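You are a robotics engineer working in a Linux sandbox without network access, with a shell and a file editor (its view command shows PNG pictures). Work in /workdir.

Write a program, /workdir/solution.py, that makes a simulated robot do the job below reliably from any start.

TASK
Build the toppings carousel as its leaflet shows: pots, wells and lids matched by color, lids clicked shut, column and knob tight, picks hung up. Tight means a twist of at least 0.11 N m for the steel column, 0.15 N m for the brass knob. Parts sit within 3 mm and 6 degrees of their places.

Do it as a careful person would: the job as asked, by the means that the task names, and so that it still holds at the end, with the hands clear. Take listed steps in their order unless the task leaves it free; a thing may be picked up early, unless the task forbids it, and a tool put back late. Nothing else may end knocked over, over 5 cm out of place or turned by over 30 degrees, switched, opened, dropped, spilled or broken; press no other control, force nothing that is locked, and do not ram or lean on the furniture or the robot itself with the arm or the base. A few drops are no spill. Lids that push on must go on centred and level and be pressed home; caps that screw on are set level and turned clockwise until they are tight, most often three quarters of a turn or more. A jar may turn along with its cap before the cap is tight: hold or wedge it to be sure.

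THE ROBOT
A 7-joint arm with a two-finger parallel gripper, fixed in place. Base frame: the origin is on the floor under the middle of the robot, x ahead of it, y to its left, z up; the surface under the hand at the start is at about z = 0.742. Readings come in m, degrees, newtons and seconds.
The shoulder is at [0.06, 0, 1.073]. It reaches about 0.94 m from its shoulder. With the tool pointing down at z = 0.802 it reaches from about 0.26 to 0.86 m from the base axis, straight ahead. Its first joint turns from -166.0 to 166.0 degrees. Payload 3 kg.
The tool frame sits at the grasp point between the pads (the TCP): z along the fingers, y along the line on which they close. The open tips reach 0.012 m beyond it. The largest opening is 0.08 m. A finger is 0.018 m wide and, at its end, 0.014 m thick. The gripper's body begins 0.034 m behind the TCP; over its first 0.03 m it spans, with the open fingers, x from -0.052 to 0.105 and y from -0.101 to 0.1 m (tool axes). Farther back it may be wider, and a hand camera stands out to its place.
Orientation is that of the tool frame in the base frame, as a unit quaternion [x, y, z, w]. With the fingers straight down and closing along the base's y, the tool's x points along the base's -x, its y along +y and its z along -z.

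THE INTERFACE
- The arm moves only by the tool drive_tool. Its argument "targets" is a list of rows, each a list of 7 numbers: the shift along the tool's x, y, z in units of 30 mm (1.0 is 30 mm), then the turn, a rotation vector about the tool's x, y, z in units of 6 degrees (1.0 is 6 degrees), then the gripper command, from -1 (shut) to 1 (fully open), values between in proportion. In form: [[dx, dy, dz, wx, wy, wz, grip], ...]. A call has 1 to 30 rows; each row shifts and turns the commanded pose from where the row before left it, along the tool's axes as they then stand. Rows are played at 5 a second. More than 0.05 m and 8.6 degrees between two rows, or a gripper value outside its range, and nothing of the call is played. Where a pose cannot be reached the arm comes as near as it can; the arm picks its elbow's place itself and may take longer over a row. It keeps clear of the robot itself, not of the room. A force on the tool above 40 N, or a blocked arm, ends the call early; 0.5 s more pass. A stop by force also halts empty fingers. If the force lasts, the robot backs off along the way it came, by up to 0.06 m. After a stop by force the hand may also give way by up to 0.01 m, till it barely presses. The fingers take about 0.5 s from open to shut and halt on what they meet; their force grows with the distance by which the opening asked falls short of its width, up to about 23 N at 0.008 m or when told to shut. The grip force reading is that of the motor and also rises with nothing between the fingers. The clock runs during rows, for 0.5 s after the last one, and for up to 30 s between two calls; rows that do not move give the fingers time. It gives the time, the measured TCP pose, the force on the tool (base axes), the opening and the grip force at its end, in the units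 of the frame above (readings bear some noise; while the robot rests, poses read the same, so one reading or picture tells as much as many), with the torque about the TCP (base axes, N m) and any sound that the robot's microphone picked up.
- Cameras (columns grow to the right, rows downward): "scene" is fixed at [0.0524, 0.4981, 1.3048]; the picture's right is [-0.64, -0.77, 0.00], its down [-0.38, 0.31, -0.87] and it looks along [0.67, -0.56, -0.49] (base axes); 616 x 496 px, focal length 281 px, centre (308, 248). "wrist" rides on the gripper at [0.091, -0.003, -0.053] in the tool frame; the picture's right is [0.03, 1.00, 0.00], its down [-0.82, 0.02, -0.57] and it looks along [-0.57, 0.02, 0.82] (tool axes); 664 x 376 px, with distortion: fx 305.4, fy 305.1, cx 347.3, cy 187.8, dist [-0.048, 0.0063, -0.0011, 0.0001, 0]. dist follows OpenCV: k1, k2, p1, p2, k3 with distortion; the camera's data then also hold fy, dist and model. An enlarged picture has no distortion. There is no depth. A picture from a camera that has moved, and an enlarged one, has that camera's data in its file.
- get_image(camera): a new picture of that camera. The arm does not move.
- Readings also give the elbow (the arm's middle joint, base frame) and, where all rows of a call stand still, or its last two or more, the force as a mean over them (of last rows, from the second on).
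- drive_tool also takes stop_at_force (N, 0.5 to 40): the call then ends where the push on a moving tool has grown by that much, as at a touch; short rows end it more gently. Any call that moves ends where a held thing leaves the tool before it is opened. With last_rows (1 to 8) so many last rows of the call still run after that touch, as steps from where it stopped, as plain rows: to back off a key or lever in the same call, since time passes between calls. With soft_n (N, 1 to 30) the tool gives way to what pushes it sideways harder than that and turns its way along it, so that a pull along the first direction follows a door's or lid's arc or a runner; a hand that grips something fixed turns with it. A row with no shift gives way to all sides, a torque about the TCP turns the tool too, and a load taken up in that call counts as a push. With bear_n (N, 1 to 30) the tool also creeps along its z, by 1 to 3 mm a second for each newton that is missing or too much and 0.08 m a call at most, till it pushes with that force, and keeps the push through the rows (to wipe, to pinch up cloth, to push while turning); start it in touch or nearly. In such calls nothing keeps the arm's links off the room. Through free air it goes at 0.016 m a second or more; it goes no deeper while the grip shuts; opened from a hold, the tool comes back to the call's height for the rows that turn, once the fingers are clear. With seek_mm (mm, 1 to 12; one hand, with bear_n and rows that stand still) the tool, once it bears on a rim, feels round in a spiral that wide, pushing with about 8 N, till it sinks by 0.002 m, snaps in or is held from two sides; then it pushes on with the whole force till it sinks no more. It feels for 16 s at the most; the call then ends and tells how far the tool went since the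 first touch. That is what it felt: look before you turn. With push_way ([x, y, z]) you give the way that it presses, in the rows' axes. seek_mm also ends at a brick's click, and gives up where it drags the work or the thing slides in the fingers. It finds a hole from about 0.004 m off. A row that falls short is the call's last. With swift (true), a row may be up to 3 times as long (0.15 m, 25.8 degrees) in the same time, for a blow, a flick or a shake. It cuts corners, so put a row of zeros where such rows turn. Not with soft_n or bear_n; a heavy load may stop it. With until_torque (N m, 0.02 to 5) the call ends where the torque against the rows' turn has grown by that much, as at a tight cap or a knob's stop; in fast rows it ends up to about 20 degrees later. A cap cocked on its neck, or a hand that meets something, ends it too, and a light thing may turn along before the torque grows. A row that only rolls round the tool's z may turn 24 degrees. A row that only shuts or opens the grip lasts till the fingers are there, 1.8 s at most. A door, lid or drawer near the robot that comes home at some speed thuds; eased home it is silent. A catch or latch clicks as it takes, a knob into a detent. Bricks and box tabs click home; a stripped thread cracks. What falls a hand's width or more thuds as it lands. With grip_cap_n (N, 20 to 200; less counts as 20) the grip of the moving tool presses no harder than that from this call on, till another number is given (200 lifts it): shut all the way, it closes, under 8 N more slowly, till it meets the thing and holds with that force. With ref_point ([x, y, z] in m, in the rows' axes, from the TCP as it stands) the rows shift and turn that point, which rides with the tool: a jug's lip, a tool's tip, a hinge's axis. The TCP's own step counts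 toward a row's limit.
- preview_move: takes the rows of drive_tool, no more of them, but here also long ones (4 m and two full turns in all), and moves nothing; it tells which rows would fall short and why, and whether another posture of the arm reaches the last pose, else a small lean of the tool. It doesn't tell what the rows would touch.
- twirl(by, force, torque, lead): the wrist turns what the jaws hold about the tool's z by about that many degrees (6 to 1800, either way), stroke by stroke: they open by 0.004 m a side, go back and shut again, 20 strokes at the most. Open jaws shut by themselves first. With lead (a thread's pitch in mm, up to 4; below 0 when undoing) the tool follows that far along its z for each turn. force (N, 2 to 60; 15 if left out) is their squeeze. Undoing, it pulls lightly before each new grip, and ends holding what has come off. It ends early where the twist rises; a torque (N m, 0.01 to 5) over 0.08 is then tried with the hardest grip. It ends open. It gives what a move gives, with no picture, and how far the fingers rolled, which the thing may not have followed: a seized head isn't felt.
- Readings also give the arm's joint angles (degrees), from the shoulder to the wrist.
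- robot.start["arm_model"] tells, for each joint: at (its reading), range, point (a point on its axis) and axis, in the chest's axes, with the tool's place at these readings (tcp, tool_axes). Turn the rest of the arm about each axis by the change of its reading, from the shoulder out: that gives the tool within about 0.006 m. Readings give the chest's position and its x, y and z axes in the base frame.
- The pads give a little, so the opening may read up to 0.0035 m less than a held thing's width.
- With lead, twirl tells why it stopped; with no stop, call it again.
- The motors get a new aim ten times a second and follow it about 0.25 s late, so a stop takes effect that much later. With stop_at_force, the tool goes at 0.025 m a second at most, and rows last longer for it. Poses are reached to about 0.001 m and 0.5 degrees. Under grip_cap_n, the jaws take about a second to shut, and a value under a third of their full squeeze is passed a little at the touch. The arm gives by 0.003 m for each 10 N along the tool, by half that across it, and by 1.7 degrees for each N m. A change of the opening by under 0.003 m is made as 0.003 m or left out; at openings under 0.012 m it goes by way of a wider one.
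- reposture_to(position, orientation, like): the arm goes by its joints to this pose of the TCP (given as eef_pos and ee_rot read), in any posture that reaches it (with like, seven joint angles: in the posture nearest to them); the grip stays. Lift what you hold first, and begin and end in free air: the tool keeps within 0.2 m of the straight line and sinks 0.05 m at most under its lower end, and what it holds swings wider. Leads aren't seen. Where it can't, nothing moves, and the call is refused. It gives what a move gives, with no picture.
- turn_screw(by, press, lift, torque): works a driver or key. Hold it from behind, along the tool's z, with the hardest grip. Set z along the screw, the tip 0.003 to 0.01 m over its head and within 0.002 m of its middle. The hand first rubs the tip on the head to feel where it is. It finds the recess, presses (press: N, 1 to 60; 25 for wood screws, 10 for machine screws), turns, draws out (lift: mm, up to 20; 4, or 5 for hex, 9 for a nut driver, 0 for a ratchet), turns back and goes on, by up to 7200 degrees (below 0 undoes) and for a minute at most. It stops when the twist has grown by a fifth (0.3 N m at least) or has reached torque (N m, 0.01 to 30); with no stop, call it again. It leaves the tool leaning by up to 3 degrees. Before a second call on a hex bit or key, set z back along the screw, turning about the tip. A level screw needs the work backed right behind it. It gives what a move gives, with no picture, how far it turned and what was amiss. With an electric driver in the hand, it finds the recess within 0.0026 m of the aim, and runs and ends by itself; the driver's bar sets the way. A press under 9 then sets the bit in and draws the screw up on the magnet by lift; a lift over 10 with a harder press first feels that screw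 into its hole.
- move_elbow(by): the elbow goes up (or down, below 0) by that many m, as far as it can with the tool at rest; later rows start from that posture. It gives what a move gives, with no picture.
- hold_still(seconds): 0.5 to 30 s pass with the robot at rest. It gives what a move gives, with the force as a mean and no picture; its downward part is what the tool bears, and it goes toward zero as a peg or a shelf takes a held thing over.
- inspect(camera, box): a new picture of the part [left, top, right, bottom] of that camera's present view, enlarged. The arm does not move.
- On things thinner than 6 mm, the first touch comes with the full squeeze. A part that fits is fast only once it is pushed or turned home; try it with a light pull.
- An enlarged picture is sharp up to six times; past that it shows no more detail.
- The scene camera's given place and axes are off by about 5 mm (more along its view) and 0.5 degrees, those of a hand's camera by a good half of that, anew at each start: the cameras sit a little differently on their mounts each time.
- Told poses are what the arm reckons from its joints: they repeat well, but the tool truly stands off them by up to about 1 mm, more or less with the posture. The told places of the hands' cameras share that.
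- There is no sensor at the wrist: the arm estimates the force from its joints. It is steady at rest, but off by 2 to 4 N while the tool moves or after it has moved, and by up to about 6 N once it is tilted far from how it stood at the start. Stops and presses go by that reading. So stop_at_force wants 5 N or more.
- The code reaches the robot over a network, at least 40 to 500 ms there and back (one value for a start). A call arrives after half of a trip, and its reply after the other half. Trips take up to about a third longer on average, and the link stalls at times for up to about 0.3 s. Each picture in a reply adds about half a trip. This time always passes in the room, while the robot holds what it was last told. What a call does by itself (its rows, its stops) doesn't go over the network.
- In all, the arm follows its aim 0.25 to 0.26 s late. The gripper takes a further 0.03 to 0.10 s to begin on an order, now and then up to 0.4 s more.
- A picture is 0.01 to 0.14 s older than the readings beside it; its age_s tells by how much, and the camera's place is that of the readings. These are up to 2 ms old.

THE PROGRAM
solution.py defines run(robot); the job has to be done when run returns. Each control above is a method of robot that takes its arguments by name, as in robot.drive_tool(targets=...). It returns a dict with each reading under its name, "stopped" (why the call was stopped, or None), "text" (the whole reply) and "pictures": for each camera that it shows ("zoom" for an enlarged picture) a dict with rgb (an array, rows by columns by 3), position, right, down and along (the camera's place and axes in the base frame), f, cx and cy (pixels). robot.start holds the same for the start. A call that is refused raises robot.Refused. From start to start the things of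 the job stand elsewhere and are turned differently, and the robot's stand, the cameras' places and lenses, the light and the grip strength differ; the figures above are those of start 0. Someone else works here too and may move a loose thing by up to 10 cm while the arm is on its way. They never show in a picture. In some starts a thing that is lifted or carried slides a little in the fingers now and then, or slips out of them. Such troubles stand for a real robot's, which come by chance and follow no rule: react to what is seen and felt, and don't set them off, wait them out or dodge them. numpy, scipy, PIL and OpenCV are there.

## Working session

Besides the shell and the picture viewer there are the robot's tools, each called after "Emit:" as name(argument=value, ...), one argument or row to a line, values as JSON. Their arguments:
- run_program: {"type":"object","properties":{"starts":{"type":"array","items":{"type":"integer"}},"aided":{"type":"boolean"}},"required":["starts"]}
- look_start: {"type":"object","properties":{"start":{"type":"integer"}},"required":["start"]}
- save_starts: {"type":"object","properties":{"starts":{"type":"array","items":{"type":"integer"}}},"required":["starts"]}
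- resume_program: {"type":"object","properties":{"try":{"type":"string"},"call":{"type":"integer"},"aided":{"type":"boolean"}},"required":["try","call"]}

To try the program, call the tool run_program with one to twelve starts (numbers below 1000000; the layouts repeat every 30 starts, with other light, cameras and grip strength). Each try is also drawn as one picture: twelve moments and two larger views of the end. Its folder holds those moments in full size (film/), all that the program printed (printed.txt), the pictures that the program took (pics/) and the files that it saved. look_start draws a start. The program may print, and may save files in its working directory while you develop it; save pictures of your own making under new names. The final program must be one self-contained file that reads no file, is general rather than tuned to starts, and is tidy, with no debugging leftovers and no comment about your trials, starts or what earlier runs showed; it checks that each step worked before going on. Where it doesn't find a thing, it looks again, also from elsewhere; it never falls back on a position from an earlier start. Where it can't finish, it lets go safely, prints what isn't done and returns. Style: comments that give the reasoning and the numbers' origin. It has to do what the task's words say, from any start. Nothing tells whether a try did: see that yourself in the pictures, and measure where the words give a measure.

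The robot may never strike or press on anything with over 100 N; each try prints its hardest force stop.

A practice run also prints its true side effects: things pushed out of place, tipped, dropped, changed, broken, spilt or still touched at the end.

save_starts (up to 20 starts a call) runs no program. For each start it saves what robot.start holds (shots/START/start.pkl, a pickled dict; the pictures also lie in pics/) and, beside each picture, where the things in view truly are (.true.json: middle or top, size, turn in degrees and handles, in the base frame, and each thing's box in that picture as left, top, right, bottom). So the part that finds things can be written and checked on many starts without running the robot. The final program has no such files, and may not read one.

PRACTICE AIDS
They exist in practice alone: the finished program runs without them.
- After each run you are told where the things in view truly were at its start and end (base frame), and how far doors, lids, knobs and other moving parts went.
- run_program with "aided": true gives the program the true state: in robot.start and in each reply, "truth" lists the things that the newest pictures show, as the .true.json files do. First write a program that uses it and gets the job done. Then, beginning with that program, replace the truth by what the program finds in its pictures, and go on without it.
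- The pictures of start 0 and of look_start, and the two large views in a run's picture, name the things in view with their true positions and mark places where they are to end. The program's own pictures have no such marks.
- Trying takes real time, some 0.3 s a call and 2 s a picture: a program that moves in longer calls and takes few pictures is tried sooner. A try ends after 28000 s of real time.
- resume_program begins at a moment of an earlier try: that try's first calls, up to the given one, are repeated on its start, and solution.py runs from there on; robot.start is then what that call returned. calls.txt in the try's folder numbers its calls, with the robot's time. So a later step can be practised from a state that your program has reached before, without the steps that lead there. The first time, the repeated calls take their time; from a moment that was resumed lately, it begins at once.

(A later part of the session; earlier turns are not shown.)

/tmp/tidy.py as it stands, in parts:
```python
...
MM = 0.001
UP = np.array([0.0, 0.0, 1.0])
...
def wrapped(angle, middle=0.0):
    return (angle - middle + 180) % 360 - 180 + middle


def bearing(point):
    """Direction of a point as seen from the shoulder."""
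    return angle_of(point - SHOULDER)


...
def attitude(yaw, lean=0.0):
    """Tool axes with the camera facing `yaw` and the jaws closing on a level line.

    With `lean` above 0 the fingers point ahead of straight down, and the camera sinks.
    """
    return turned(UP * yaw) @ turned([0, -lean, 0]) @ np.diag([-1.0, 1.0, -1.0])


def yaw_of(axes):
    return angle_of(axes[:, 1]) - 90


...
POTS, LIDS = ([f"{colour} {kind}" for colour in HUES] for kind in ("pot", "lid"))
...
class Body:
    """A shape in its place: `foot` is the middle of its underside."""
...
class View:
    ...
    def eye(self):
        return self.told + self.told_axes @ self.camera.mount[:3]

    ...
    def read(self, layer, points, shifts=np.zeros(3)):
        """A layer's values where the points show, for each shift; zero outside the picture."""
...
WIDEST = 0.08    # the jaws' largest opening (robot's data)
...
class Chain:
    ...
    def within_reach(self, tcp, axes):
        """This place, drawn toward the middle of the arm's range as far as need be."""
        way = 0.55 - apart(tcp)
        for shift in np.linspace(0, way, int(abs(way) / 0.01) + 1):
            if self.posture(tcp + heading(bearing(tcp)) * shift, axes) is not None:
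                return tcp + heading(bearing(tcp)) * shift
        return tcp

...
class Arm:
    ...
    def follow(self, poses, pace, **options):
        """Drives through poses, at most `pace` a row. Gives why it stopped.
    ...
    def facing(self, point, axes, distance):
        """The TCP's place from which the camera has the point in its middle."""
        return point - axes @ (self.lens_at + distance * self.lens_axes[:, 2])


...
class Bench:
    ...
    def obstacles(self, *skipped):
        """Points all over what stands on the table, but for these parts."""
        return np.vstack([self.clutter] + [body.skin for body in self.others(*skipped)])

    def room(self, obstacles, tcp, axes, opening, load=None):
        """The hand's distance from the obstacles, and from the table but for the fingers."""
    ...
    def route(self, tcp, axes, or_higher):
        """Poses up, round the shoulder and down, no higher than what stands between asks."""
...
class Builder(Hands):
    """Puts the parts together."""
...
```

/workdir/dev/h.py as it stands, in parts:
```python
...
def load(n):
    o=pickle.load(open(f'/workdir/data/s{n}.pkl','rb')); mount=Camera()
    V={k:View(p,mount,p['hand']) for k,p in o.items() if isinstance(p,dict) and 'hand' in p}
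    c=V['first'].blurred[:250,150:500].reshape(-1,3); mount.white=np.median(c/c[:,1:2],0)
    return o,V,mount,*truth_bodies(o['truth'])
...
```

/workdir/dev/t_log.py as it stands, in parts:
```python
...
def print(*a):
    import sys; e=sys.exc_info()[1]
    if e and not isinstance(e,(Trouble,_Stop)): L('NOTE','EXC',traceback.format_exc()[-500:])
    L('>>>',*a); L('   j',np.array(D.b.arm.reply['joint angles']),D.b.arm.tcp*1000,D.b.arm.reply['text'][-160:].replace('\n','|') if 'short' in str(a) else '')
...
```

```bash
cd /workdir; ls src; cat src/p4*.py src/p5*.py
```

```text
p1_shapes.py
p2_vision.py
p3_table.py
p4_arm.py
p5_bench.py
p6_hands.py
p7_job.py


# ---------------------------------------------------------------- the arm

TIP = 12 * MM    # the fingertips' reach beyond the TCP (robot's data)
WIDEST = 0.08    # the jaws' largest opening (robot's data)


def finger_boxes(width):
    """Pads and shanks as boxes (two opposite corners) in the tool's axes."""
    pad = np.array([[-9, 0, -7], [9, 14, 12]]) * MM
    shank = np.array([[-10, 7, -17], [10, 21, -7]]) * MM
    root = np.array([[-11, 11, -34], [11, 27, -17]]) * MM
    return [(box + [0, width / 2, 0]) * [1, side, 1]
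            for box in (pad, shank, root) for side in (1, -1)]


# The rest of the hand, likewise: palm, its upper part, plug, camera, its bracket and wrist.
# From the robot's data and the scene camera's pictures, rounded outwards.
HAND = np.array([[[-23, -102, -60], [23, 102, -34]], [[-32, -102, -110], [32, 102, -60]],
                 [[-52, -18, -85], [-20, 18, -44]], [[74, -17, -85], [107, 17, -49]],
                 [[20, -17, -100], [80, 17, -68]], [[-46, -90, -270], [62, 50, -106]]]) * MM
FOREARM = 0.06  # its radius; to one side it bulges out 0.09 further


class Chain:
    """The arm's joints, to tell beforehand whether a pose is within comfortable reach."""

    def __init__(self, start):
        model, chest = start["arm_model"], np.array(start["chest axes"])
        self.at, self.range = np.array(model["at"]), np.array(model["range"])
        self.points = start["chest position"] + np.array(model["point"]) @ chest
        self.axes = np.array(model["axis"]) @ chest
        self.tcp = np.array(start["eef_pos"])
        self.tool = Rotation.from_quat(start["ee_rot"]).as_matrix()

    def forward(self, angles):
        turn, shift, points, axes = np.eye(3), np.zeros(3), [], []
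        for point, axis, angle in zip(self.points, self.axes, angles - self.at):
            points.append(turn @ point + shift)
            axes.append(turn @ axis)
            turn = turn @ turned(axis * angle)
            shift = points[-1] - turn @ point
        return turn @ self.tcp + shift, turn @ self.tool, np.array(points), np.array(axes)

    def posture(self, tcp, axes):
        """Joint angles for a pose, with the elbow up; None where there are none."""
        way = bearing(tcp)
        roll = wrapped(way - yaw_of(axes), self.range[6].mean())
        angles = np.array([way, 25, 0, 115, 0, 40, roll])
        free = [0, 1, 3, 4, 5, 6]
        for _ in range(16):
            place, tool, points, hinges = self.forward(angles)
            miss = np.r_[tcp - place, cv2.Rodrigues(axes @ tool.T)[0].ravel()]
            if abs(miss).max() < 5e-4:
                # The arm is longest with its elbow at 27 degrees; 39 leaves 4 mm to spare.
                spare = np.minimum(angles - self.range[:, 0], self.range[:, 1] - angles)
                fits = angles[3] > 39 and (spare > [5, 5, 5, 4, 15, 6, 14]).all()
                return angles if fits else None
            slope = np.c_[np.cross(hinges, place - points), hinges][free]
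            step = np.linalg.solve(slope @ slope.T + 1e-5 * np.eye(6), slope @ miss)
            angles[free] += np.degrees(step / max(1, abs(step).max() / 0.6))
        return None

    def within_reach(self, tcp, axes):
        """This place, drawn toward the middle of the arm's range as far as need be."""
        way = 0.55 - apart(tcp)
        for shift in np.linspace(0, way, int(abs(way) / 0.01) + 1):
            if self.posture(tcp + heading(bearing(tcp)) * shift, axes) is not None:
                return tcp + heading(bearing(tcp)) * shift
        return tcp

    def forearm(self, angles):
        """Middles of balls that make up the wrist and the nearer half of the forearm."""
        _, _, points, axes = self.forward(angles)
        line = np.linspace(points[5], (points[3] + points[5]) / 2, 4)
        return np.vstack([line + axes[5] * bulge for bulge in (0, 0.045, 0.09)])


class Arm:
    """Turns poses into the rows of drive_tool and keeps the newest readings."""

    def __init__(self, robot):
        self.robot, self.chain = robot, Chain(robot.start)
        self.opening = WIDEST
        self.heard = ""
        self.note(robot.start)
        self.lens = robot.start["pictures"]["wrist"]
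        self.lens_at = self.axes.T @ (self.lens["position"] - self.tcp)
        self.lens_axes = self.axes.T @ np.c_[self.lens["right"], self.lens["down"],
                                             self.lens["along"]]
        self.camera = Camera()

    def note(self, reply, aim=None):
        """Takes in a reply. Rows count from the commanded pose, which is never told, so it is
        reckoned: the last aim, drawn a little toward the readings. Taking them in full would
        make the arm hunt, since its joints stick by up to 1 mm."""
        self.reply = reply
        self.tcp = np.array(reply["eef_pos"], float)
        self.axes = Rotation.from_quat(reply["ee_rot"]).as_matrix()
        self.width = reply["width"]
        self.joints = reply["joint angles"]
        # How far the elbow has wandered round the shoulder, or the wrist has turned over.
        self.askew = max(abs(self.joints[0] - bearing(self.tcp)), abs(self.joints[4]) - 45)
        self.heard += str(reply.get("heard") or "")
        remarks = [remark for remark in ("arm leant on", "out of reach") if remark in reply["text"]]
        self.stopped = reply["stopped"] or ", ".join(remarks)
        self.aim = self.tcp, self.axes
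        if aim and not self.stopped and np.linalg.norm(aim[0] - self.tcp) < 4 * MM:
            self.aim = (aim[0] + 0.4 * (self.tcp - aim[0]),
                        aim[1] @ turned(0.4 * turn_of(aim[1].T @ self.axes)))
        return self.stopped

    def follow(self, poses, pace, **options):
        """Drives through poses, at most `pace` a row. Gives why it stopped.

        A call takes 30 rows of under 8.6 degrees, in units of 30 mm and 6 degrees (robot's data).
        """
        poses = list(poses)
        while poses:
            rows, (tcp, axes) = [], self.aim
            while poses and len(rows) < 30:
                shift, turn = poses[0][0] - tcp, turn_of(axes.T @ poses[0][1])
                count = int(max(np.linalg.norm(shift) / pace, np.linalg.norm(turn) / 7.5)) + 1
                rows.append([*axes.T @ shift / count / 0.03, *turn / count / 6,
                             2 * self.opening / WIDEST - 1])
                tcp, axes = tcp + shift / count, axes @ turned(turn / count)
                if count == 1:
                    poses.pop(0)
            if self.note(self.robot.drive_tool(targets=np.array(rows).tolist(), **options),
                         (tcp, axes)):
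                break
        return self.stopped

    def move(self, tcp, axes=None, pace=0.02, **options):
        return self.follow([(tcp, self.aim[1] if axes is None else axes)], pace, **options)

    def roll(self, angle):
        """Turns the tool about its own axis, clockwise as seen from behind."""
        return self.move(self.aim[0], self.aim[1] @ turned(UP * angle))

    def feel(self, tcp, axes=None, pace=1.5 * MM, force=8):
        """Moves till it meets something; gives how far it then is from its goal. The force is
        only an estimate, off by 4 to 6 N (robot's data), so a stop has to come twice."""
        for attempt in range(5):
            before = self.tcp
            stopped = self.move(tcp, axes, pace, stop_at_force=force)
            if "force" not in stopped or attempt and np.linalg.norm(self.tcp - before) < MM:
                break
        return float(np.linalg.norm(self.tcp - tcp))

    def stay(self, rows, **options):
        return self.follow([self.aim] * rows, 1.0, **options)

    def jaws(self, opening):
        self.opening = float(np.clip(opening, 0, WIDEST))
        if "force" in self.stay(2):  # such a stop halts the fingers too
            self.stay(2)

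    def settle(self, tcp, axes):
        """Moves warily to a pose, and takes out what the joints' sticking leaves."""
        for _ in range(4):
            if self.move(tcp, axes, 5 * MM, stop_at_force=15) or apart(self.tcp, tcp) < 0.3 * MM:
                break
        return self.stopped

    def reposture(self, angles, lowest):
        """Goes by its joints to about these angles, with the TCP no lower than `lowest`."""
        tcp, axes, _, _ = self.chain.forward(angles)
        return self.note(self.robot.reposture_to(
            position=at_height(tcp, max(tcp[2], lowest)).tolist(), like=angles.tolist(),
            orientation=Rotation.from_matrix(axes).as_quat().tolist()))

    def view(self, point=None, radius=0.0, from_hand=False):
        """The hand camera's whole picture, or an enlarged one of a ball round a point.
        With `from_hand`, the view measures in the tool's frame."""
        lens = self.lens
        size = np.array(np.shape(lens["rgb"])[1::-1])
        box = [0, 0, *size]
        if point is not None:
            q = ((point - self.tcp) @ self.axes - self.lens_at) @ self.lens_axes
            q -= self.camera.mount[:3]
            depth = max(q[2], 0.02)
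            slant = min(np.hypot(q[0], q[1]) / depth, 1.5)
            middle = ((lens["cx"], lens["cy"])
                      + lens["f"] * q[:2] / depth * (1 + lens.get("dist", [0])[0] * slant ** 2))
            half = max(lens["f"] * radius / depth * np.hypot(1, slant), 28)  # sharp to six times
            middle = np.clip(middle, 0, size)
            box = [*np.maximum(middle - half, 0), *np.minimum(middle + half, size)]
        reply = self.robot.inspect(camera="wrist", box=[int(edge) for edge in box])
        picture, hand = dict(reply["pictures"]["zoom"]), (self.tcp, self.axes, self.width)
        if from_hand:
            picture["position"], hand = picture["position"] - self.tcp, (0, np.eye(3), self.width)
            for key in ("position", "right", "down", "along"):
                picture[key] = picture[key] @ self.axes
        return View(picture, self.camera, hand)

    def facing(self, point, axes, distance):
        """The TCP's place from which the camera has the point in its middle."""
        return point - axes @ (self.lens_at + distance * self.lens_axes[:, 2])


# ---------------------------------------------------------------- moving and looking

AMPLE = 2 * MM   # room round the hand that needs no bettering
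SCANT = -3 * MM  # the least that may do, as the hand's boxes are rounded outwards
LOOSE = 8 * MM   # how much wider than a part the jaws open to let it go


class Bench:
    """Knows what stands where, moves the hand clear of it all, and looks for the parts."""

    def __init__(self, robot):
        self.robot, self.arm = robot, Arm(robot)
        self.table, self.scale = TABLE_ABOUT, 1.0
        self.parts = {}                     # name: body, as last seen
        self.last_at = {}                   # name: place, for parts that have gone missing
        self.built = ["base"]               # names of those that are in their places
        self.last_view = None
        self.heights = np.zeros(OUT.shape)  # of everything else on the table
        self.top = np.zeros(OUT.shape, bool)
        self.clutter = np.zeros((0, 3))
        self.load = None                    # the held body, in the tool's frame

    # ---- keeping clear

    def others(self, *skipped):
        return [body for name, body in self.parts.items() if name not in skipped]

    def obstacles(self, *skipped):
        """Points all over what stands on the table, but for these parts."""
        return np.vstack([self.clutter] + [body.skin for body in self.others(*skipped)])

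    def room(self, obstacles, tcp, axes, opening, load=None):
        """The hand's distance from the obstacles, and from the table but for the fingers."""
        boxes = [*HAND, *(np.sort(box, 0) for box in finger_boxes(opening))]
        if load:
            boxes.append([load.skin.min(0), load.skin.max(0)])
        low, high = np.array(boxes).transpose(1, 0, 2)
        bottoms = tcp[2] + np.minimum(low * axes[2], high * axes[2]).sum(1)
        points = (obstacles - tcp) @ axes
        points = points[((points > low.min(0) - 0.03) & (points < high.max(0) + 0.03)).all(1)]
        out = np.maximum(low[:, None] - points, points - high[:, None])
        gaps = np.linalg.norm(out.clip(0), axis=2) + out.max(2).clip(max=0)
        return min(gaps.min(initial=0.03), bottoms[:len(HAND)].min() - self.table)

    def arm_room(self, obstacles, angles):
        """The forearm's distance from the obstacles and the table."""
        balls = self.arm.chain.forearm(angles)
        return min(cdist(balls, obstacles).min(initial=1), balls[:, 2].min() - self.table) - FOREARM

    def merit(self, obstacles, tcp, axes, opening):
        """How good a pose is: its room, as far as that matters; -1 where it's out of reach."""
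        room = min(self.room(obstacles, tcp, axes, opening), 0.014)
        angles = self.arm.chain.posture(tcp, axes) if room > -0.005 else None
        if angles is None or self.arm.chain.posture(tcp + 0.06 * UP, axes) is None:
            return -1.0
        room = min(room, self.arm_room(obstacles, angles))
        # Of poses with like room, that with the least rolling wins.
        return room - abs(room * (angles[6] - self.arm.joints[6])) / 800

    def drive(self, stopped=None):
        """Checks that a move has met nothing and lost nothing."""
        if self.load and (self.arm.width < 3 * MM or "left the" in self.arm.stopped):
            raise Trouble("it slipped out of the fingers")
        if stopped:
            raise Trouble(stopped)

    def passage(self, obstacles, tcp, axes):
        """The lowest place over this one where hand, load and forearm pass 18 mm clear: the
        height map is good to 10 mm, and the arm cuts corners."""
        arm = self.arm
        hang = -(self.load.skin @ axes[2]).min() if self.load else 0
        tcp = at_height(tcp, max(tcp[2], self.table + max(hang, TIP) + 0.02))
        while True:
            if self.room(obstacles, tcp, axes, max(arm.opening, arm.width), self.load) > 0.018:
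                angles = arm.chain.posture(tcp, axes)
                if angles is None or self.arm_room(obstacles, angles) > 0.018:
                    return tcp
            tcp = tcp + 0.01 * UP

    def route(self, tcp, axes, or_higher):
        """Poses up, round the shoulder and down, no higher than what stands between asks."""
        arm, obstacles = self.arm, self.obstacles()
        ends, midway = [], arm.chain.range[6].mean()
        for place, turn, roll in ((*arm.aim, arm.joints[6]), (tcp, axes, midway)):
            way = bearing(place)
            yaw = way - wrapped(way - yaw_of(turn), roll)  # the last joint can't go all round
            ends.append((np.array([way, apart(place), place[2], yaw]), turned(-UP * yaw) @ turn))
        (first, lean), (last, last_lean) = ends
        bend = turn_of(lean.T @ last_lean)
        count = max(apart(arm.tcp, tcp) / 0.028, abs(last - first)[3] / 7, np.linalg.norm(bend) / 7)
        places, turns = [], []
        for share in np.linspace(0, 1, int(count) + 2):
            way, out, z, yaw = first + (last - first) * share
            places.append(SHOULDER + heading(way) * out + UP * z)
            turns.append(turned(UP * yaw) @ lean @ turned(bend * share))
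        for _ in range(3):  # rising may cost reach, and drawing in may ask for more rising
            wanted = np.array([self.passage(obstacles, *pose) for pose in zip(places, turns)])
            z = ndimage.maximum_filter1d(wanted[:, 2], 3)
            wanted[:, 2] = np.minimum(np.maximum.accumulate(z),  # one hump, with no dips in it
                                      np.maximum.accumulate(z[::-1])[::-1])
            places = [arm.chain.within_reach(*pose) for pose in zip(wanted, turns)]
            if np.allclose(places, wanted):
                break
        poses = list(zip(places, turns))
        goal = self.passage(obstacles, tcp, axes) if or_higher else tcp
        goal = arm.chain.within_reach(goal, axes), axes
        # A row at rest at each corner keeps the arm from cutting it.
        return [poses[0], *poses, poses[-1], goal, goal]

    def travel(self, tcp, axes, or_higher=False):
        """Goes to a pose. Where the elbow has whirled round on the way, or has wandered while
        the forearm has little room, the arm sets out anew."""
        arm = self.arm
        stopped = arm.follow(self.route(tcp, axes, or_higher), 0.03)
        cramped = self.arm_room(self.obstacles() + 0.06 * UP, arm.joints) < 0  # as it sinks on
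        if stopped == "out of reach" or not stopped and arm.askew > (5 if cramped else 100):
            self.park(bearing(tcp), yaw_of(axes))
            stopped = arm.follow(self.route(tcp, axes, or_higher), 0.03)
        self.drive(stopped)

    def face(self, point, distance, yaw=0.0, lean=0.0):
        """Brings a point into the camera's middle, or as near to that as the arm reaches.
        `yaw` counts from straight outwards."""
        axes = attitude(bearing(point) + yaw, lean)
        tcp = self.arm.chain.within_reach(self.arm.facing(point, axes, distance), axes)
        self.travel(tcp, axes, or_higher=True)

    def park(self, way, yaw):
        """Goes high over the table in that direction, and brings the elbow up again.
        At 0.6 m out the upper arm leans ahead, so that the elbow stays where it is put."""
        arm, now = self.arm, bearing(self.arm.tcp)
        here, there = (SHOULDER + heading(a) * 0.6 + UP * (self.table + 0.35) for a in (now, way))
        self.drive(arm.follow(self.route(here, attitude(now), True), 0.03))
        like = arm.chain.posture(there, attitude(yaw))
        # A great change of posture may be refused. Then it is made in stages, or else left out.
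        for stages in () if like is None else (1, 4):
            with suppress(self.robot.Refused):
                for angles in np.linspace(arm.joints, like, stages + 1)[1:]:
                    self.drive(arm.reposture(angles, there[2]))
                return

    # ---- finding the parts

    def sweep(self, ways, rings=((0.38, 0.32, -15), (0.66, 0.28, -10))):
        """Whole pictures in these directions, on rings (radius, height, lean) round the robot."""
        views, ways = [], sorted(ways, key=lambda way: way * -bearing(self.arm.tcp))
        self.arm.jaws(WIDEST)
        for out, height, lean in rings:
            for way in ways:
                self.travel(SHOULDER + heading(way) * out + UP * (self.table + height),
                            attitude(way, lean), or_higher=True)
                views.append(self.arm.view())
            ways.reverse()
        return views

    def calibrate(self, views):
        """Finds the base in whole pictures. Views of it from all round then give the camera's
        true seat, the table's height and the kit's size."""
        arm = self.arm
        colours = np.vstack([view.blurred[60:250:4, 150:500:4].reshape(-1, 3) for view in views])
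        tints = colours / colours[:, 1:2]
        for reach in (1, 0.2, 0.1, 0.05):  # closes in on the commonest tint
            arm.camera.white = np.median(tints[abs(tints - arm.camera.white).max(1) < reach], 0)
        sizes = [Body("base", UP * self.table, np.eye(3), scale)
                 for scale in np.arange(0.88, 1.13, 0.03)]
        offers = Survey(views, self.table).candidates("grey", sizes, OUT < 0.85, 8, 4 * MM)
        for _, base in sorted(offers, key=lambda offer: -offer[0])[:3]:
            close, arm.camera.mount = [], np.zeros(6)
            for yaw, lean, distance in CALIBRATION_VIEWS:
                self.face(base.middle, distance, yaw, lean)
                close.append(arm.view(base.middle, 0.075))
                if len(close) == 1:
                    bodies = [replace(size, foot=base.foot) for size in sizes]
                    base = fit(close, snap(close, bodies, grid(0.02, 0.002), 0.002)[0], size=0.05)
                else:
                    if len(close) == 2:  # one view can't tell near and small from far and large
                        eye, ray = close[0].eye, base.foot - close[0].eye
                        bodies = [replace(base, foot=eye + k * ray, scale=k * base.scale)
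                                  for k in np.arange(0.86, 1.15, 0.01)]
                        base = snap(close[1:], bodies, grid(0.008, 0.002), 0.002)[0]
                    base = fit(close, base, shift=(8, 8, 8), size=0.05, mount=True,
                               reaches=(9, 6, 4, 2.5, 1.2))
                if close[-1].support(base) < 0.35:
                    break
            else:
                for _ in range(2):
                    base = fit(close + views, base, shift=(8, 8, 8), size=0.05, mount=True)
                self.parts["base"], self.table, self.scale = base, base.foot[2], base.scale
                return
        raise Trouble("the base is not to be seen")

    def poses(self, name, fallen=False):
        """Lists of the poses in which a part may rest on the table."""
        body = Body(kind_of(name), UP * self.table, np.eye(3), self.scale)
        groups = [spins(body, 4 * MM)]
        if body.kind == "pick":
            groups = [[replace(body, kind="handle").shifted(UP * 5.5 * MM * self.scale)]]
        for tilt in FALLEN.get(body.kind, ()) if fallen else ():
            down = body.swung(turned([0, tilt, 0]), body.middle).resting(self.table)
            yaws = range(0, 360, 4 if body.bulk > 0.04 else 8)  # its ends come 4 to 5 mm apart
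            groups.append([down.swung(turned(UP * yaw), down.middle) for yaw in yaws]
                          if down.lies else spins(down, 4 * MM))
        return groups

    def survey(self, views, names, near, reach, fallen):
        """Looks for these parts in whole pictures."""
        survey = Survey(views, self.table)
        found = survey.identify({name: self.poses(name, fallen) for name in names}, near, reach,
                                self.others(*names))
        for name in names:
            self.last_at[name] = self.parts.pop(name).middle if name in self.parts else near
        self.parts.update(found)
        return survey

    def take_stock(self, out):
        """Finds all parts, looking first from that far out, and maps what else is on the table."""
        self.parts = {}
        views = self.sweep((-50, -17, 17, 50), rings=[(out, 0.32, -10)])
        self.calibrate(views)
        base = self.parts["base"].foot
        for ways, fallen in (((-42, -14, 14, 42), False), ((-60, -28, 0, 28, 60), True)):
            views += self.sweep(bearing(base) + np.array(ways))
            missing = [name for name in PAINTS if name not in self.parts]
            survey = self.survey(views, missing, base, 0.9 if fallen else 0.62, fallen)
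            if len(self.parts) == len(PAINTS):
                self.top, self.heights = survey.top, survey.heights(self.others())
                return self.chart()
        raise Trouble("not found: " + ", ".join(name for name in PAINTS if name not in self.parts))

    def chart(self):
        """Turns the heights of all that is no part into points for `room`."""
        for body in self.others():
            if body.kind == "handle":  # the picks hide their block from the survey
                block, away = body.up(54)[2] - self.table, distances(body.foot)
                self.heights[(away < 0.022) | (away < 0.05) & (self.heights > block)] = block
        self.clutter = np.vstack([
            PLAN[tall] + np.outer(self.table + self.heights[tall] - drop, UP)
            for drop in np.arange(0, 0.2, 0.03)
            for tall in [(self.heights > drop + 0.012) & (OUT < 1.02)
                         & (np.indices(OUT.shape).sum(0) % 2 == 0)]])

    def lose(self, name):
        """Notes that a part has to be looked for."""
        self.last_at[name] = self.parts.pop(name).middle

    def seek(self, name):
        """Looks for a missing part: round about, on top of the others, all over the table."""
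        def shown(part):
            if part not in self.parts:
                return [0.0]
            return [view.support(self.parts[part], self.others(part)) for view in views]

        near, views = self.last_at[name], []
        self.arm.jaws(WIDEST)
        for yaw, lean in ((0, -15), (-70, 0), (70, 0), (160, 0)):
            self.face(at_height(near, self.table), 0.36, yaw, lean)
            views.append(self.arm.view())
        # A falling part may have shoved its neighbours, and picks move with their block.
        shoved = {other: body for other, body in self.parts.items() if other not in self.built
                  and apart(body.middle, near) < 0.15 and max(shown(other)) < 0.45}
        survey = self.survey(views, [name, *shoved], near, 0.22, True)
        self.parts = {**shoved, **self.parts}
        # Where barely half of the edges match, it may be chance: then it may lie on other parts.
        sure = np.mean(shown(name))
        if sure < 0.55:
            model = Body(kind_of(name), near, np.eye(3), self.scale)
            score, body = survey.perched(model, PAINTS[name], near, self.others(name))
            if score > max(0.5, sure + 0.1):
                self.parts[name] = body
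        if name not in self.parts:
            views += self.sweep(bearing(near) + np.array([-45, -15, 15, 45]))
            self.survey(views, [name], near, 0.9, True)
        self.chart()
        if name not in self.parts:
            raise Trouble(f"the {name} is not to be seen")

    def sight(self, name, body, reach=0.012, least=0.4, leeway=0):
        """Measures a part that should be within `reach` of `body`. None unless the picture
        shows that share of its edges."""
        arm, others = self.arm, self.others(name)
        if self.load:
            others.append(self.load.from_frame(arm.tcp, arm.axes))
        view = self.last_view = arm.view(body.middle, body.bulk + reach - 0.005)
        body = located(view, body, others, reach, leeway)
        return body if view.support(body, others) > least else None
```

```bash
cd /workdir && cat > solution.py <<'E'
def run(robot):
    print(robot.start["text"])
E
ls runs/048_start37525 | head; ls runs/048_start37525/film | head -20; cat runs/048_start37525/printed.txt
```

```text
calls.txt
film
film.png
pics
printed.txt
solution.py
00_0s.png
01_49s.png
02_113s.png
03_163s.png
04_238s.png
05_339s.png
06_501s.png
07_692s.png
08_962s.png
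09_1189s.png
10_1440s.png
11_1652s.png
Mishap: the green lid is not where it was.
Mishap: the blue pot is not where it was.
Mishap: the fingers missed the blue pot.
The carousel is built.
```

Emit:
resume_program(
  try="048_start37525",
  call=396,
)

```text
start 37525: the program ran to its end; ended at 752 s after 0 calls; force stops 0; side effects: none; picture: runs/056_start37525/film.png
truly, at the start (base frame, m): carousel base middle [0.65, 0.213, 0.778], turned 179.0 degrees; brass ring middle [0.755, -0.073, 0.747], turned 131.0 degrees; bamboo turntable middle [0.752, 0.548, 0.757], turned -79.0 degrees; pick hanger middle [0.577, 0.017, 0.749], turned -105.0 degrees; red topping pot middle [0.501, 0.446, 0.767], turned -101.0 degrees; blue topping pot middle [0.399, 0.335, 0.767], turned 100.0 degrees; green topping pot middle [0.548, 0.619, 0.767], turned 103.0 degrees; yellow topping pot middle [0.361, 0.444, 0.767], turned 179.0 degrees; purple topping pot middle [0.591, 0.433, 0.767], turned 94.0 degrees; fruit pick middle [0.78, 0.107, 0.791], turned -18.0 degrees; fruit pick middle [0.759, 0.065, 0.791], turned -7.0 degrees; fruit pick middle [0.739, 0.022, 0.791], turned -132.0 degrees; steel column middle [0.776, 0.233, 0.799], turned 79.0 degrees; brass knob middle [0.819, 0.258, 0.753], turned 146.0 degrees; red pot lid middle [0.552, 0.268, 0.748], turned 68.0 degrees; blue pot lid middle [0.901, -0.009, 0.748], turned -78.0 degrees
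truly, at the end (base frame, m): bamboo turntable middle [0.65, 0.213, 0.787], turned -132.0 degrees; pick hanger middle [0.577, 0.017, 0.749], turned -105.0 degrees; red topping pot middle [0.605, 0.255, 0.802], turned 178.0 degrees; blue topping pot middle [0.61, 0.196, 0.808], turned 118.0 degrees; green topping pot middle [0.663, 0.153, 0.802], turned 144.0 degrees; yellow topping pot middle [0.712, 0.207, 0.802], turned -102.0 degrees; purple topping pot middle [0.676, 0.271, 0.802], turned 140.0 degrees; fruit pick middle [0.78, 0.107, 0.791], turned -18.0 degrees; fruit pick middle [0.759, 0.065, 0.791], turned -7.0 degrees; fruit pick middle [0.739, 0.022, 0.791], turned -132.0 degrees; steel column middle [0.65, 0.213, 0.862], turned 65.0 degrees; brass knob middle [0.516, 0.367, 0.753], turned 163.0 degrees; red pot lid middle [0.506, 0.285, 0.748], turned 76.0 degrees; blue pot lid middle [0.901, -0.009, 0.748], turned -78.0 degrees; green pot lid middle [0.52, 0.079, 0.748], turned 58.0 degrees; yellow pot lid middle [0.423, 0.155, 0.748], turned 86.0 degrees
time_s: 752.3
eef_pos: [0.7265, 0.2866, 0.9719]
ee_rot: [0.993, 0.12, 0.003, -0.001]
wrist_force: [0.2, 0.1, 0.2]
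mean force: [0.16, 0.24, 0.19]
torque: [-0.15, -0.11, 0.07]
width: 0.0797
gripper_force: 0.0
joint angles: [-8.0, 46.1, 44.9, 78.0, -33.0, 68.9, -154.2]
elbow: [0.334, 0.02, 1.2501]
joints allow a turn about the tool's z of: [290.0, -60.0]
chest position: [-0.0001, -0.0001, 1.0729]
chest axes: [[1.0, 0.0, 0.0], [0.0, 1.0, 0.0], [0.0, 0.0, 1.0]]
```

```bash
cd /workdir && cat src/p1*.py
```

```text
"""Builds the toppings carousel in the order of its leaflet.

The leaflet's steps: base, brass ring, turntable, column, pots, lids, hanger, knob, picks.

Every part is round, so one method finds them all: the part's outline is laid over the hand
camera's picture and moved till its edges match. Each part is measured before it is gripped,
in the fingers, and in its place. A height map of the table decides from which side the hand
comes and how high it travels. Lengths are in m and angles in degrees, unless marked.
"""
from collections import Counter, namedtuple
from contextlib import suppress
from dataclasses import dataclass, replace
from functools import cached_property
from itertools import product

import cv2
import numpy as np
from scipy import ndimage
from scipy.optimize import linear_sum_assignment
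from scipy.spatial import KDTree
from scipy.spatial.distance import cdist
from scipy.spatial.transform import Rotation

MM = 0.001
UP = np.array([0.0, 0.0, 1.0])
SHOULDER = np.array([0.06, 0.0, 0.0])  # foot of the first joint's axis (robot's data)
TABLE_ABOUT = 0.742                    # task text; the camera measures the true height


class Trouble(Exception):
    """A step did not work out; the job looks again and tries anew."""


class Unreachable(Trouble):
    """No pose of the hand gets at a part."""


# ---------------------------------------------------------------- geometry

def turned(vector):
    """Rotation matrix for a rotation vector in degrees."""
    return cv2.Rodrigues(np.radians(np.asarray(vector, float)))[0]


def turn_of(matrix):
    """Rotation vector, in degrees, of a rotation matrix."""
    return Rotation.from_matrix(matrix).as_rotvec(degrees=True)


def heading(angle):
    return np.array([np.cos(np.radians(angle)), np.sin(np.radians(angle)), 0.0])


def angle_of(vector):
    return float(np.degrees(np.arctan2(vector[1], vector[0])))


def wrapped(angle, middle=0.0):
    return (angle - middle + 180) % 360 - 180 + middle


def bearing(point):
    """Direction of a point as seen from the shoulder."""
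    return angle_of(point - SHOULDER)


def apart(a, b=SHOULDER):
    """Level distance between two points."""
    return float(np.hypot(a[0] - b[0], a[1] - b[1]))


def at_height(point, z):
    return np.array([point[0], point[1], z])


def grid(reach, step):
    """Level shifts that fill a circle."""
    ticks = np.arange(-int(reach / step), int(reach / step) + 1) * step
    x, y = (a.ravel() for a in np.meshgrid(ticks, ticks))
    return np.c_[x, y, 0 * x][np.hypot(x, y) <= reach]


def attitude(yaw, lean=0.0):
    """Tool axes with the camera facing `yaw` and the jaws closing on a level line.

    With `lean` above 0 the fingers point ahead of straight down, and the camera sinks.
    """
    return turned(UP * yaw) @ turned([0, -lean, 0]) @ np.diag([-1.0, 1.0, -1.0])


def yaw_of(axes):
    return angle_of(axes[:, 1]) - 90


def righting(axis):
    """The shortest turn that brings `axis` upright."""
    return Rotation.align_vectors([UP], [axis])[0].as_matrix()


# ---------------------------------------------------------------- the kit

class Shape:
    """A round part: an outline of (radius, height) corners in mm, spun about its axis.

    The outline runs outwards along the bottom, up the side and inwards along the top. A
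    corner with a third entry is a crease, which shows even where it is no silhouette.
    `marks` are circles off the axis (offset, radius, height, far half only), `count` of each.
    """
    CELL = 0.25 * MM

    def __init__(self, outline, marks=(), count=1):
        self.corners = np.array([corner[:2] for corner in outline]) * MM
        self.radius, self.height = self.corners.max(0)
        self.count = count
        self.offset = marks[0][0] * MM if marks else 0.0
        ahead = np.roll(self.corners, -1, 0) - self.corners
        normals = np.c_[ahead[:, 1], -ahead[:, 0]] / np.linalg.norm(ahead, axis=1)[:, None]
        rows = []
        for k, (r, z) in enumerate(self.corners):
            if r > 0:
                convex = normals[k - 1] @ ahead[k] < 0
                rows.append(self._circle(UP * z, r, normals[k - 1], normals[k],
                                         convex, len(outline[k]) > 2))
        for offset, r, z, far_only in marks:
            for k in range(count):
                middle = (heading(360 * k / count) * offset + UP * z) * MM
                face = (0, 1 if z else -1)
                rows.append(self._circle(middle, r * MM, face, (-1, 0) if far_only else face,
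                                         False, True))
        self.circles = np.vstack(rows)
        self.walls = np.array([(r, z) for (r, low), (dr, dz) in zip(self.corners, ahead)
                               if r > 0 and dr == 0 and dz > 4 * MM
                               for z in np.arange(low + MM, low + dz, 2 * MM)])
        self.skin = np.array([  # points all over it, 6 mm apart at most
            heading(angle) * r + UP * z
            for corner, way in zip(self.corners, ahead)
            for r, z in np.linspace(corner, corner + way, int(np.hypot(*way) / 0.006) + 1, False)
            for angle in np.linspace(0, 360, int(r / MM) + 8, False)])
        # The inside, shrunk by 0.5 mm so that an edge is not hidden by its own faces.
        cells = np.round(self.corners / self.CELL).astype(np.int32) + [0, 4]
        solid = cv2.fillPoly(np.zeros(cells.max(0)[::-1] + 4, np.uint8), [cells], 1)
        self.solid = cv2.erode(solid, np.ones((5, 5), np.uint8)) > 0

    @staticmethod
    def _circle(middle, r, face_a, face_b, convex, crease):
        """Rows of point, tangent, both faces' normals and two flags, about 2 mm apart."""
        angles = np.linspace(0, 2 * np.pi, int(np.clip(np.pi * r / MM, 14, 64)), endpoint=False)
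        out = np.c_[np.cos(angles), np.sin(angles), 0 * angles]
        return np.c_[middle + r * out, np.cross(UP, out), face_a[0] * out + face_a[1] * UP,
                     face_b[0] * out + face_b[1] * UP, np.tile([convex, crease], (len(out), 1))]

    def edges(self, eye):
        """Points and tangents of the edges that face an eye, all in the part's own axes."""
        rows = self.circles
        sight = eye - rows[:, :3]
        a, b = (sight * rows[:, 6:9]).sum(1) > 0, (sight * rows[:, 9:12]).sum(1) > 0
        rows = rows[((a != b) & (rows[:, 12] > 0)) | (a & b & (rows[:, 13] > 0))]
        away = np.hypot(eye[0], eye[1])
        r, z = np.tile(self.walls[self.walls[:, 0] < 0.8 * away], (2, 1)).T
        side = np.arctan2(eye[1], eye[0]) + np.arccos(r / away) * np.repeat([1, -1], len(r) // 2)
        return (np.vstack([rows[:, :3], np.c_[r * np.cos(side), r * np.sin(side), z]]),
                np.vstack([rows[:, 3:6], np.tile(UP, (len(r), 1))]))

    def holds(self, points):
        """Which points lie inside."""
        r = (np.hypot(points[..., 0], points[..., 1]) / self.CELL).astype(int)
        z = (points[..., 2] / self.CELL + 4.5).astype(int)
        return self.solid[z.clip(0, len(self.solid) - 1), r.clip(0, self.solid.shape[1] - 1)]


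# The parts' proportions, traced from close pictures, for a kit whose turntable is 180 mm wide.
# Kits differ in size by one common factor, which the camera measures.
SHAPES = {
    "base": Shape([(0, 0), (58, 0), (58, 10.5), (53.5, 16), (6, 16), (6, 59.3, 1), (5.3, 60),
                   (2.9, 60), (2.9, 69.2), (2.1, 70, 1), (0, 70)]),
    "ring": Shape([(7.1, 0, 1), (19.4, 0), (19.9, 0.6), (19.9, 11.4, 1), (19.4, 12),
                   (7.1, 12, 1)]),
    "turntable": Shape([(6.3, 0), (90, 0), (90, 13.4, 1), (89.5, 13.8), (14, 13.8, 1),
                        (14, 31, 1), (13.5, 31.5), (6.5, 31.5, 1)],
                       marks=[(60, 27.1, 13.8, False), (60, 22.3, 13.8, True)], count=5),
    "column": Shape([(0, 0), (12, 0, 1), (12, 3), (9, 8), (9, 84.5, 1), (8.2, 85.5), (2.9, 85.5),
                     (2.9, 110.2), (2.1, 111), (0, 111)]),
    "pot": Shape([(0, 0), (21.4, 0), (22, 0.6, 1), (22, 41.3), (19, 42.4, 1), (19, 49.3),
                  (18.3, 50), (16.3, 50, 1), (16.3, 44), (0, 44)]),
    "lid": Shape([(19.3, 0, 1), (22.5, 0, 1), (22.5, 10.8, 1), (20.6, 13, 1), (0, 13), (0, 8),
                  (19.3, 8)]),
    "hanger": Shape([(3.5, 0, 1), (31, 0, 1), (31, 5.5, 1), (30.5, 6), (10.3, 6, 1),
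                     (10.3, 15.5, 1), (9.8, 16), (4, 16), (3.5, 15.4, 1)],
                    marks=[(22, 3, 6, False), (22, 3, 0, False)], count=3),
    "knob": Shape([(3.3, 0, 1), (10.7, 0), (11.4, 0.7, 1), (11.4, 20.8, 1), (8.5, 23.8, 1),
                   (0, 23.8), (0, 10), (3.3, 10)]),
    "pick": Shape([(0, 0), (0.6, 0), (1.5, 6), (1.5, 50), (6, 50), (6, 82), (4.3, 85), (0, 85)]),
    "handle": Shape([(0, 50), (6, 50), (6, 82), (4.3, 85), (0, 85)]),  # a pick in its block
    "carousel": Shape([(0, 28), (90, 28), (90, 42), (83, 90), (31, 90), (31, 152), (12, 152),
                       (12, 186), (0, 186)]),  # the room that the built parts will fill
}
# The stretch of each part's height (mm) that shows its paint best.
CORES = {"base": (10, 16), "ring": (4, 12), "turntable": (8, 14), "column": (20, 80),
         "pot": (10, 35), "lid": (5, 12), "hanger": (3, 6), "knob": (6, 20), "pick": (58, 78),
         "handle": (58, 78)}
# Each paint's range of hue, wide enough to reach about halfway to the next paint.
HUES = {"red": (-25, 16), "blue": (195, 252), "green": (75, 175), "yellow": (16, 75),
        "purple": (252, 325)}
POTS, LIDS = ([f"{colour} {kind}" for colour in HUES] for kind in ("pot", "lid"))
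PICKS = ["first pick", "second pick", "third pick"]
ORDER = ["ring", "turntable", "column", *POTS, *LIDS, "hanger", "knob", *PICKS]
PAINTS = {"base": "grey", "column": "steel",
          **dict.fromkeys(("turntable", "ring", "hanger", "knob"), "yellow"),  # wood and brass
          **{name: name.split()[0] for name in POTS + LIDS}, **dict.fromkeys(PICKS, "black")}
# Where the fingers hold a part (mm): its radius and height there, and the lowest they may go.
GRIPS = {"ring": (19.9, 7, 0), "turntable": (14, 24, 13.8), "column": (9, 79, 0),
         "pot": (22, 35, 0), "lid": (22.5, 7, 0), "hanger": (10.3, 12, 6), "knob": (11.4, 14, 0),
         "pick": (6, 72, 56), "handle": (6, 72, 56)}
# Held upright, pots and lids leave the hand 0 to 2 mm beside the column; leaning, 8 to 14 mm.
LEANS = {"pot": 15, "lid": 15}
# Where a part belongs, as the outlines fit together: on which part, and at what height of it.
# Counted up from there (mm): where the two begin to engage, where it is let go, and from where it
# would slide home by itself. The ring has to slide the last bit, as the spindle meets the palm.
Seat = namedtuple("Seat", "bearer height mouth short slides")
SEATS = {"ring": Seat("base", 16, 54, 11, 36), "turntable": Seat("base", 28, 42, 0, 15),
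         "column": Seat("base", 60, 10, 5, 0), "pot": Seat("turntable", 6.3, 7.5, 0, 0),
         "lid": Seat("pot", 42.4, 7.6, 0.5, 0), "hanger": Seat("column", 85.5, 25.5, 0, 15),
         "knob": Seat("hanger", 16, 9.5, 7, 0), "pick": Seat("hanger", -44, 50, 0, 28)}
TWISTS = {"column": 0.11, "knob": 0.15}  # N m (task text)
PITCH = 1.0  # mm a turn, as usual for studs 6 mm thick
# Where a part is tried if it meets a rim: so close together that no mouth fits between, and
# first along the camera's line of sight (x), where a picture tells least.
TAPS = sorted(grid(2.8 * MM, 0.9 * MM), key=lambda tap: np.hypot(tap[0], 2.1 * tap[1]))[:19]
TRIES = 10  # for each step of the leaflet; putting one fall right may use up four
# The tilts at which a part may come to rest after a fall.
FALLEN = {"ring": [90], "column": [92], "pot": [90, 180], "lid": [90, 180], "knob": [90, 180],
          "pick": [88]}
# Yaw, lean and distance: all round, near and far, so that no error can pass for another.
CALIBRATION_VIEWS = ((0, 0, 0.26), (-90, 0, 0.24), (0, -25, 0.22), (90, 22, 0.32),
                     (180, -15, 0.24), (180, 0, 0.24))


def kind_of(name):
    return name.split()[-1]


def bearer_of(name):
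    return name.replace("lid", "pot") if name in LIDS else SEATS[kind_of(name)].bearer


@dataclass(frozen=True, eq=False)
class Body:
    """A shape in its place: `foot` is the middle of its underside."""
    kind: str
    foot: np.ndarray
    axes: np.ndarray
    scale: float

    @property
    def shape(self):
        return SHAPES[self.kind]

    @property
    def radius(self):
        return self.shape.radius * self.scale

    @property
    def height(self):
        return self.shape.height * self.scale

    @property
    def bulk(self):
        """Radius of the ball round it."""
        return float(np.hypot(self.radius, self.height / 2))

    @property
    def axis(self):
        return self.axes[:, 2]

    @property
    def middle(self):
        return self.foot + self.axis * self.height / 2

    @property
    def tilt(self):
        return float(np.degrees(np.arccos(np.clip(self.axis[2], -1, 1))))

    @property
    def fallen(self):
        return self.tilt > 20

    @property
    def lies(self):
        return 20 < self.tilt < 160

    @property
    def pivot(self):
        """Of a held part, in the tool's frame: the point of its axis between the pads, which
        bear on it about 5 mm beyond the TCP."""
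        return self.foot - self.axis * ((self.foot - UP * 5 * MM) @ self.axis)

    @property
    def span(self):
        """Its lowest and highest z."""
        r, z = self.shape.corners.T * self.scale
        along, across = self.foot[2] + z * self.axis[2], r * np.hypot(*self.axis[:2])
        return (along - across).min(), (along + across).max()

    @property
    def skin(self):
        return self.world(self.shape.skin)

    def world(self, points):
        return self.foot + self.scale * points @ self.axes.T

    def local(self, points):
        return (points - self.foot) @ self.axes / self.scale

    def up(self, millimetres):
        """The point on its axis at that height of its outline."""
        return self.world(UP * millimetres * MM)

    def mark(self, k, millimetres):
        """The middle of its k-th well or hole, at that height of its outline."""
        return self.world(heading(360 * k / self.shape.count) * self.shape.offset
                          + UP * millimetres * MM)

    def shifted(self, shift):
        return replace(self, foot=self.foot + shift)

    def spun(self, angle):
        return replace(self, axes=self.axes @ turned(UP * angle))

    def swung(self, turn, pivot):
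        return replace(self, foot=pivot + turn @ (self.foot - pivot), axes=turn @ self.axes)

    def resting(self, z):
        return self.shifted(UP * (z - self.span[0]))

    def in_frame(self, origin, axes):
        return replace(self, foot=axes.T @ (self.foot - origin), axes=axes.T @ self.axes)

    def from_frame(self, origin, axes):
        return replace(self, foot=origin + axes @ self.foot, axes=axes @ self.axes)
```

```bash
cd /workdir && python3 - <<'E'
s=open('/tmp/tidy.py').read()
s=s[:s.index('def run(robot):')]
s+='''
def run(robot):
    st=dict(robot.start); print(st["text"])
    import pickle
    s0=pickle.load(open("/workdir/shots/0/start.pkl","rb")) if 0 else None
    print(st.keys(), st.get("pictures",{}).keys())
    if "wrist" not in st.get("pictures",{}):
        robot.start["pictures"]=robot.get_image(camera="wrist")["pictures"]
    b=Builder(robot); arm=b.arm
    S=1.05; b.scale=S; b.table=0.741
    c=np.array([0.65,0.213,b.table])
    b.parts["base"]=Body("base",c,np.eye(3),S)
    b.parts["turntable"]=Body("turntable",c+UP*28*MM*S,np.eye(3),S)
    b.parts["column"]=Body("column",c+UP*60*MM*S,np.eye(3),S)
    for n,p in zip(POTS,[(.603,.254),(.597,.182),(.664,.153),(.712,.208),(.675,.272)]):
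        b.parts[n]=Body("pot",np.array([*p,0.802-0.025*S]),np.eye(3),S)
    arm.opening=WIDEST
    yaw = np.clip(wrapped(yaw_of(arm.axes) - bearing(arm.tcp), 45), -80, 170)
    point=b.parts["purple pot"].middle
    axes = attitude(bearing(point) + yaw, 0)
    tcp = arm.chain.within_reach(arm.facing(point, axes, 0.26), axes)
    r=b.route(tcp,axes,True)
    for p,a in r: print(p.round(4), round(yaw_of(a),1), round(np.degrees(np.arccos(-a[2,2])),1), round(b.room(b.obstacles(),p,a,WIDEST)*1000,1))
    print(arm.follow(r,0.03)); print(arm.reply["text"])
'''
open('solution.py','w').write(s)
E
```

```text
(no output)
```

Emit:
resume_program(
  try="048_start37525",
  call=395,
)

```text
start 37525: the program ran to its end; ended at 751 s after 2 calls; force stops 0; side effects: none; picture: runs/057_start37525/film.png
truly, at the start (base frame, m): carousel base middle [0.65, 0.213, 0.778], turned 179.0 degrees; brass ring middle [0.755, -0.073, 0.747], turned 131.0 degrees; bamboo turntable middle [0.752, 0.548, 0.757], turned -79.0 degrees; pick hanger middle [0.577, 0.017, 0.749], turned -105.0 degrees; red topping pot middle [0.501, 0.446, 0.767], turned -101.0 degrees; blue topping pot middle [0.399, 0.335, 0.767], turned 100.0 degrees; green topping pot middle [0.548, 0.619, 0.767], turned 103.0 degrees; yellow topping pot middle [0.361, 0.444, 0.767], turned 179.0 degrees; purple topping pot middle [0.591, 0.433, 0.767], turned 94.0 degrees; fruit pick middle [0.78, 0.107, 0.791], turned -18.0 degrees; fruit pick middle [0.759, 0.065, 0.791], turned -7.0 degrees; fruit pick middle [0.739, 0.022, 0.791], turned -132.0 degrees; steel column middle [0.776, 0.233, 0.799], turned 79.0 degrees; brass knob middle [0.819, 0.258, 0.753], turned 146.0 degrees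; red pot lid middle [0.552, 0.268, 0.748], turned 68.0 degrees; blue pot lid middle [0.901, -0.009, 0.748], turned -78.0 degrees
truly, at the end (base frame, m): bamboo turntable middle [0.65, 0.213, 0.787], turned -131.0 degrees; pick hanger middle [0.577, 0.017, 0.749], turned -105.0 degrees; red topping pot middle [0.603, 0.254, 0.802], turned -175.0 degrees; blue topping pot middle [0.597, 0.182, 0.802], turned 91.0 degrees; green topping pot middle [0.664, 0.153, 0.802], turned 141.0 degrees; yellow topping pot middle [0.712, 0.208, 0.802], turned -99.0 degrees; purple topping pot middle [0.675, 0.272, 0.802], turned 145.0 degrees; fruit pick middle [0.78, 0.107, 0.791], turned -18.0 degrees; fruit pick middle [0.759, 0.065, 0.791], turned -7.0 degrees; fruit pick middle [0.739, 0.022, 0.791], turned -132.0 degrees; steel column middle [0.65, 0.213, 0.862], turned 65.0 degrees; brass knob middle [0.516, 0.367, 0.753], turned 163.0 degrees; red pot lid middle [0.506, 0.285, 0.748], turned 76.0 degrees; blue pot lid middle [0.901, -0.009, 0.748], turned -78.0 degrees; green pot lid middle [0.52, 0.079, 0.748], turned 58.0 degrees; yellow pot lid middle [0.423, 0.155, 0.748], turned 86.0 degrees
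time_s: 748.1
eef_pos: [0.6756, 0.2715, 0.8554]
ee_rot: [0.925, 0.357, -0.123, 0.046]
wrist_force: [-0.8, 0.8, 0.4]
torque: [-0.07, -0.02, -0.16]
width: 0.0536
gripper_force: 0.0
joint angles: [-6.3, 55.3, 44.4, 79.5, -39.9, 76.8, -177.4]
elbow: [0.358, 0.025, 1.205]
joints allow a turn about the tool's z of: [320.0, -40.0]
chest position: [-0.0001, -0.0001, 1.0729]
chest axes: [[1.0, 0.0, 0.0], [0.0, 1.0, 0.0], [0.0, 0.0, 1.0]]
dict_keys(['stopped', 'text', 'time_s', 'eef_pos', 'ee_rot', 'wrist_force', 'torque', 'width', 'gripper_force', 'joint angles', 'elbow', "joints allow a turn about the tool's z of", 'chest position', 'chest axes', 'pictures', 'arm_model']) dict_keys([])
[0.6756 0.2715 0.8785] -137.8 15.1 23.3
[0.6756 0.2715 0.8785] -137.8 15.1 23.3
[0.6857 0.2749 0.9016] -143.5 12.1 30.0
[0.6958 0.2783 0.9247] -149.1 9.1 30.0
[0.7059 0.2817 0.9478] -154.8 6.0 30.0
[0.716  0.2851 0.9709] -160.5 3.0 30.0
[0.7261 0.2884 0.9709] -166.1 0.0 30.0
[0.7261 0.2884 0.9709] -166.1 0.0 30.0
[0.7261 0.2884 0.9709] -166.1 0.0 30.0
[0.7261 0.2884 0.9709] -166.1 0.0 30.0

time_s: 751.3
eef_pos: [0.7259, 0.2887, 0.971]
ee_rot: [0.993, 0.12, 0.003, -0.001]
wrist_force: [-0.4, -0.1, 0.0]
mean force: [-0.33, 0.05, 0.1]
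torque: [0.0, -0.06, -0.02]
width: 0.0797
gripper_force: 0.0
joint angles: [-8.1, 46.3, 45.2, 78.1, -33.3, 68.8, -153.9]
elbow: [0.334, 0.0199, 1.249]
joints allow a turn about the tool's z of: [290.0, -60.0]
chest position: [-0.0001, -0.0001, 1.0729]
chest axes: [[1.0, 0.0, 0.0], [0.0, 1.0, 0.0], [0.0, 0.0, 1.0]]
```

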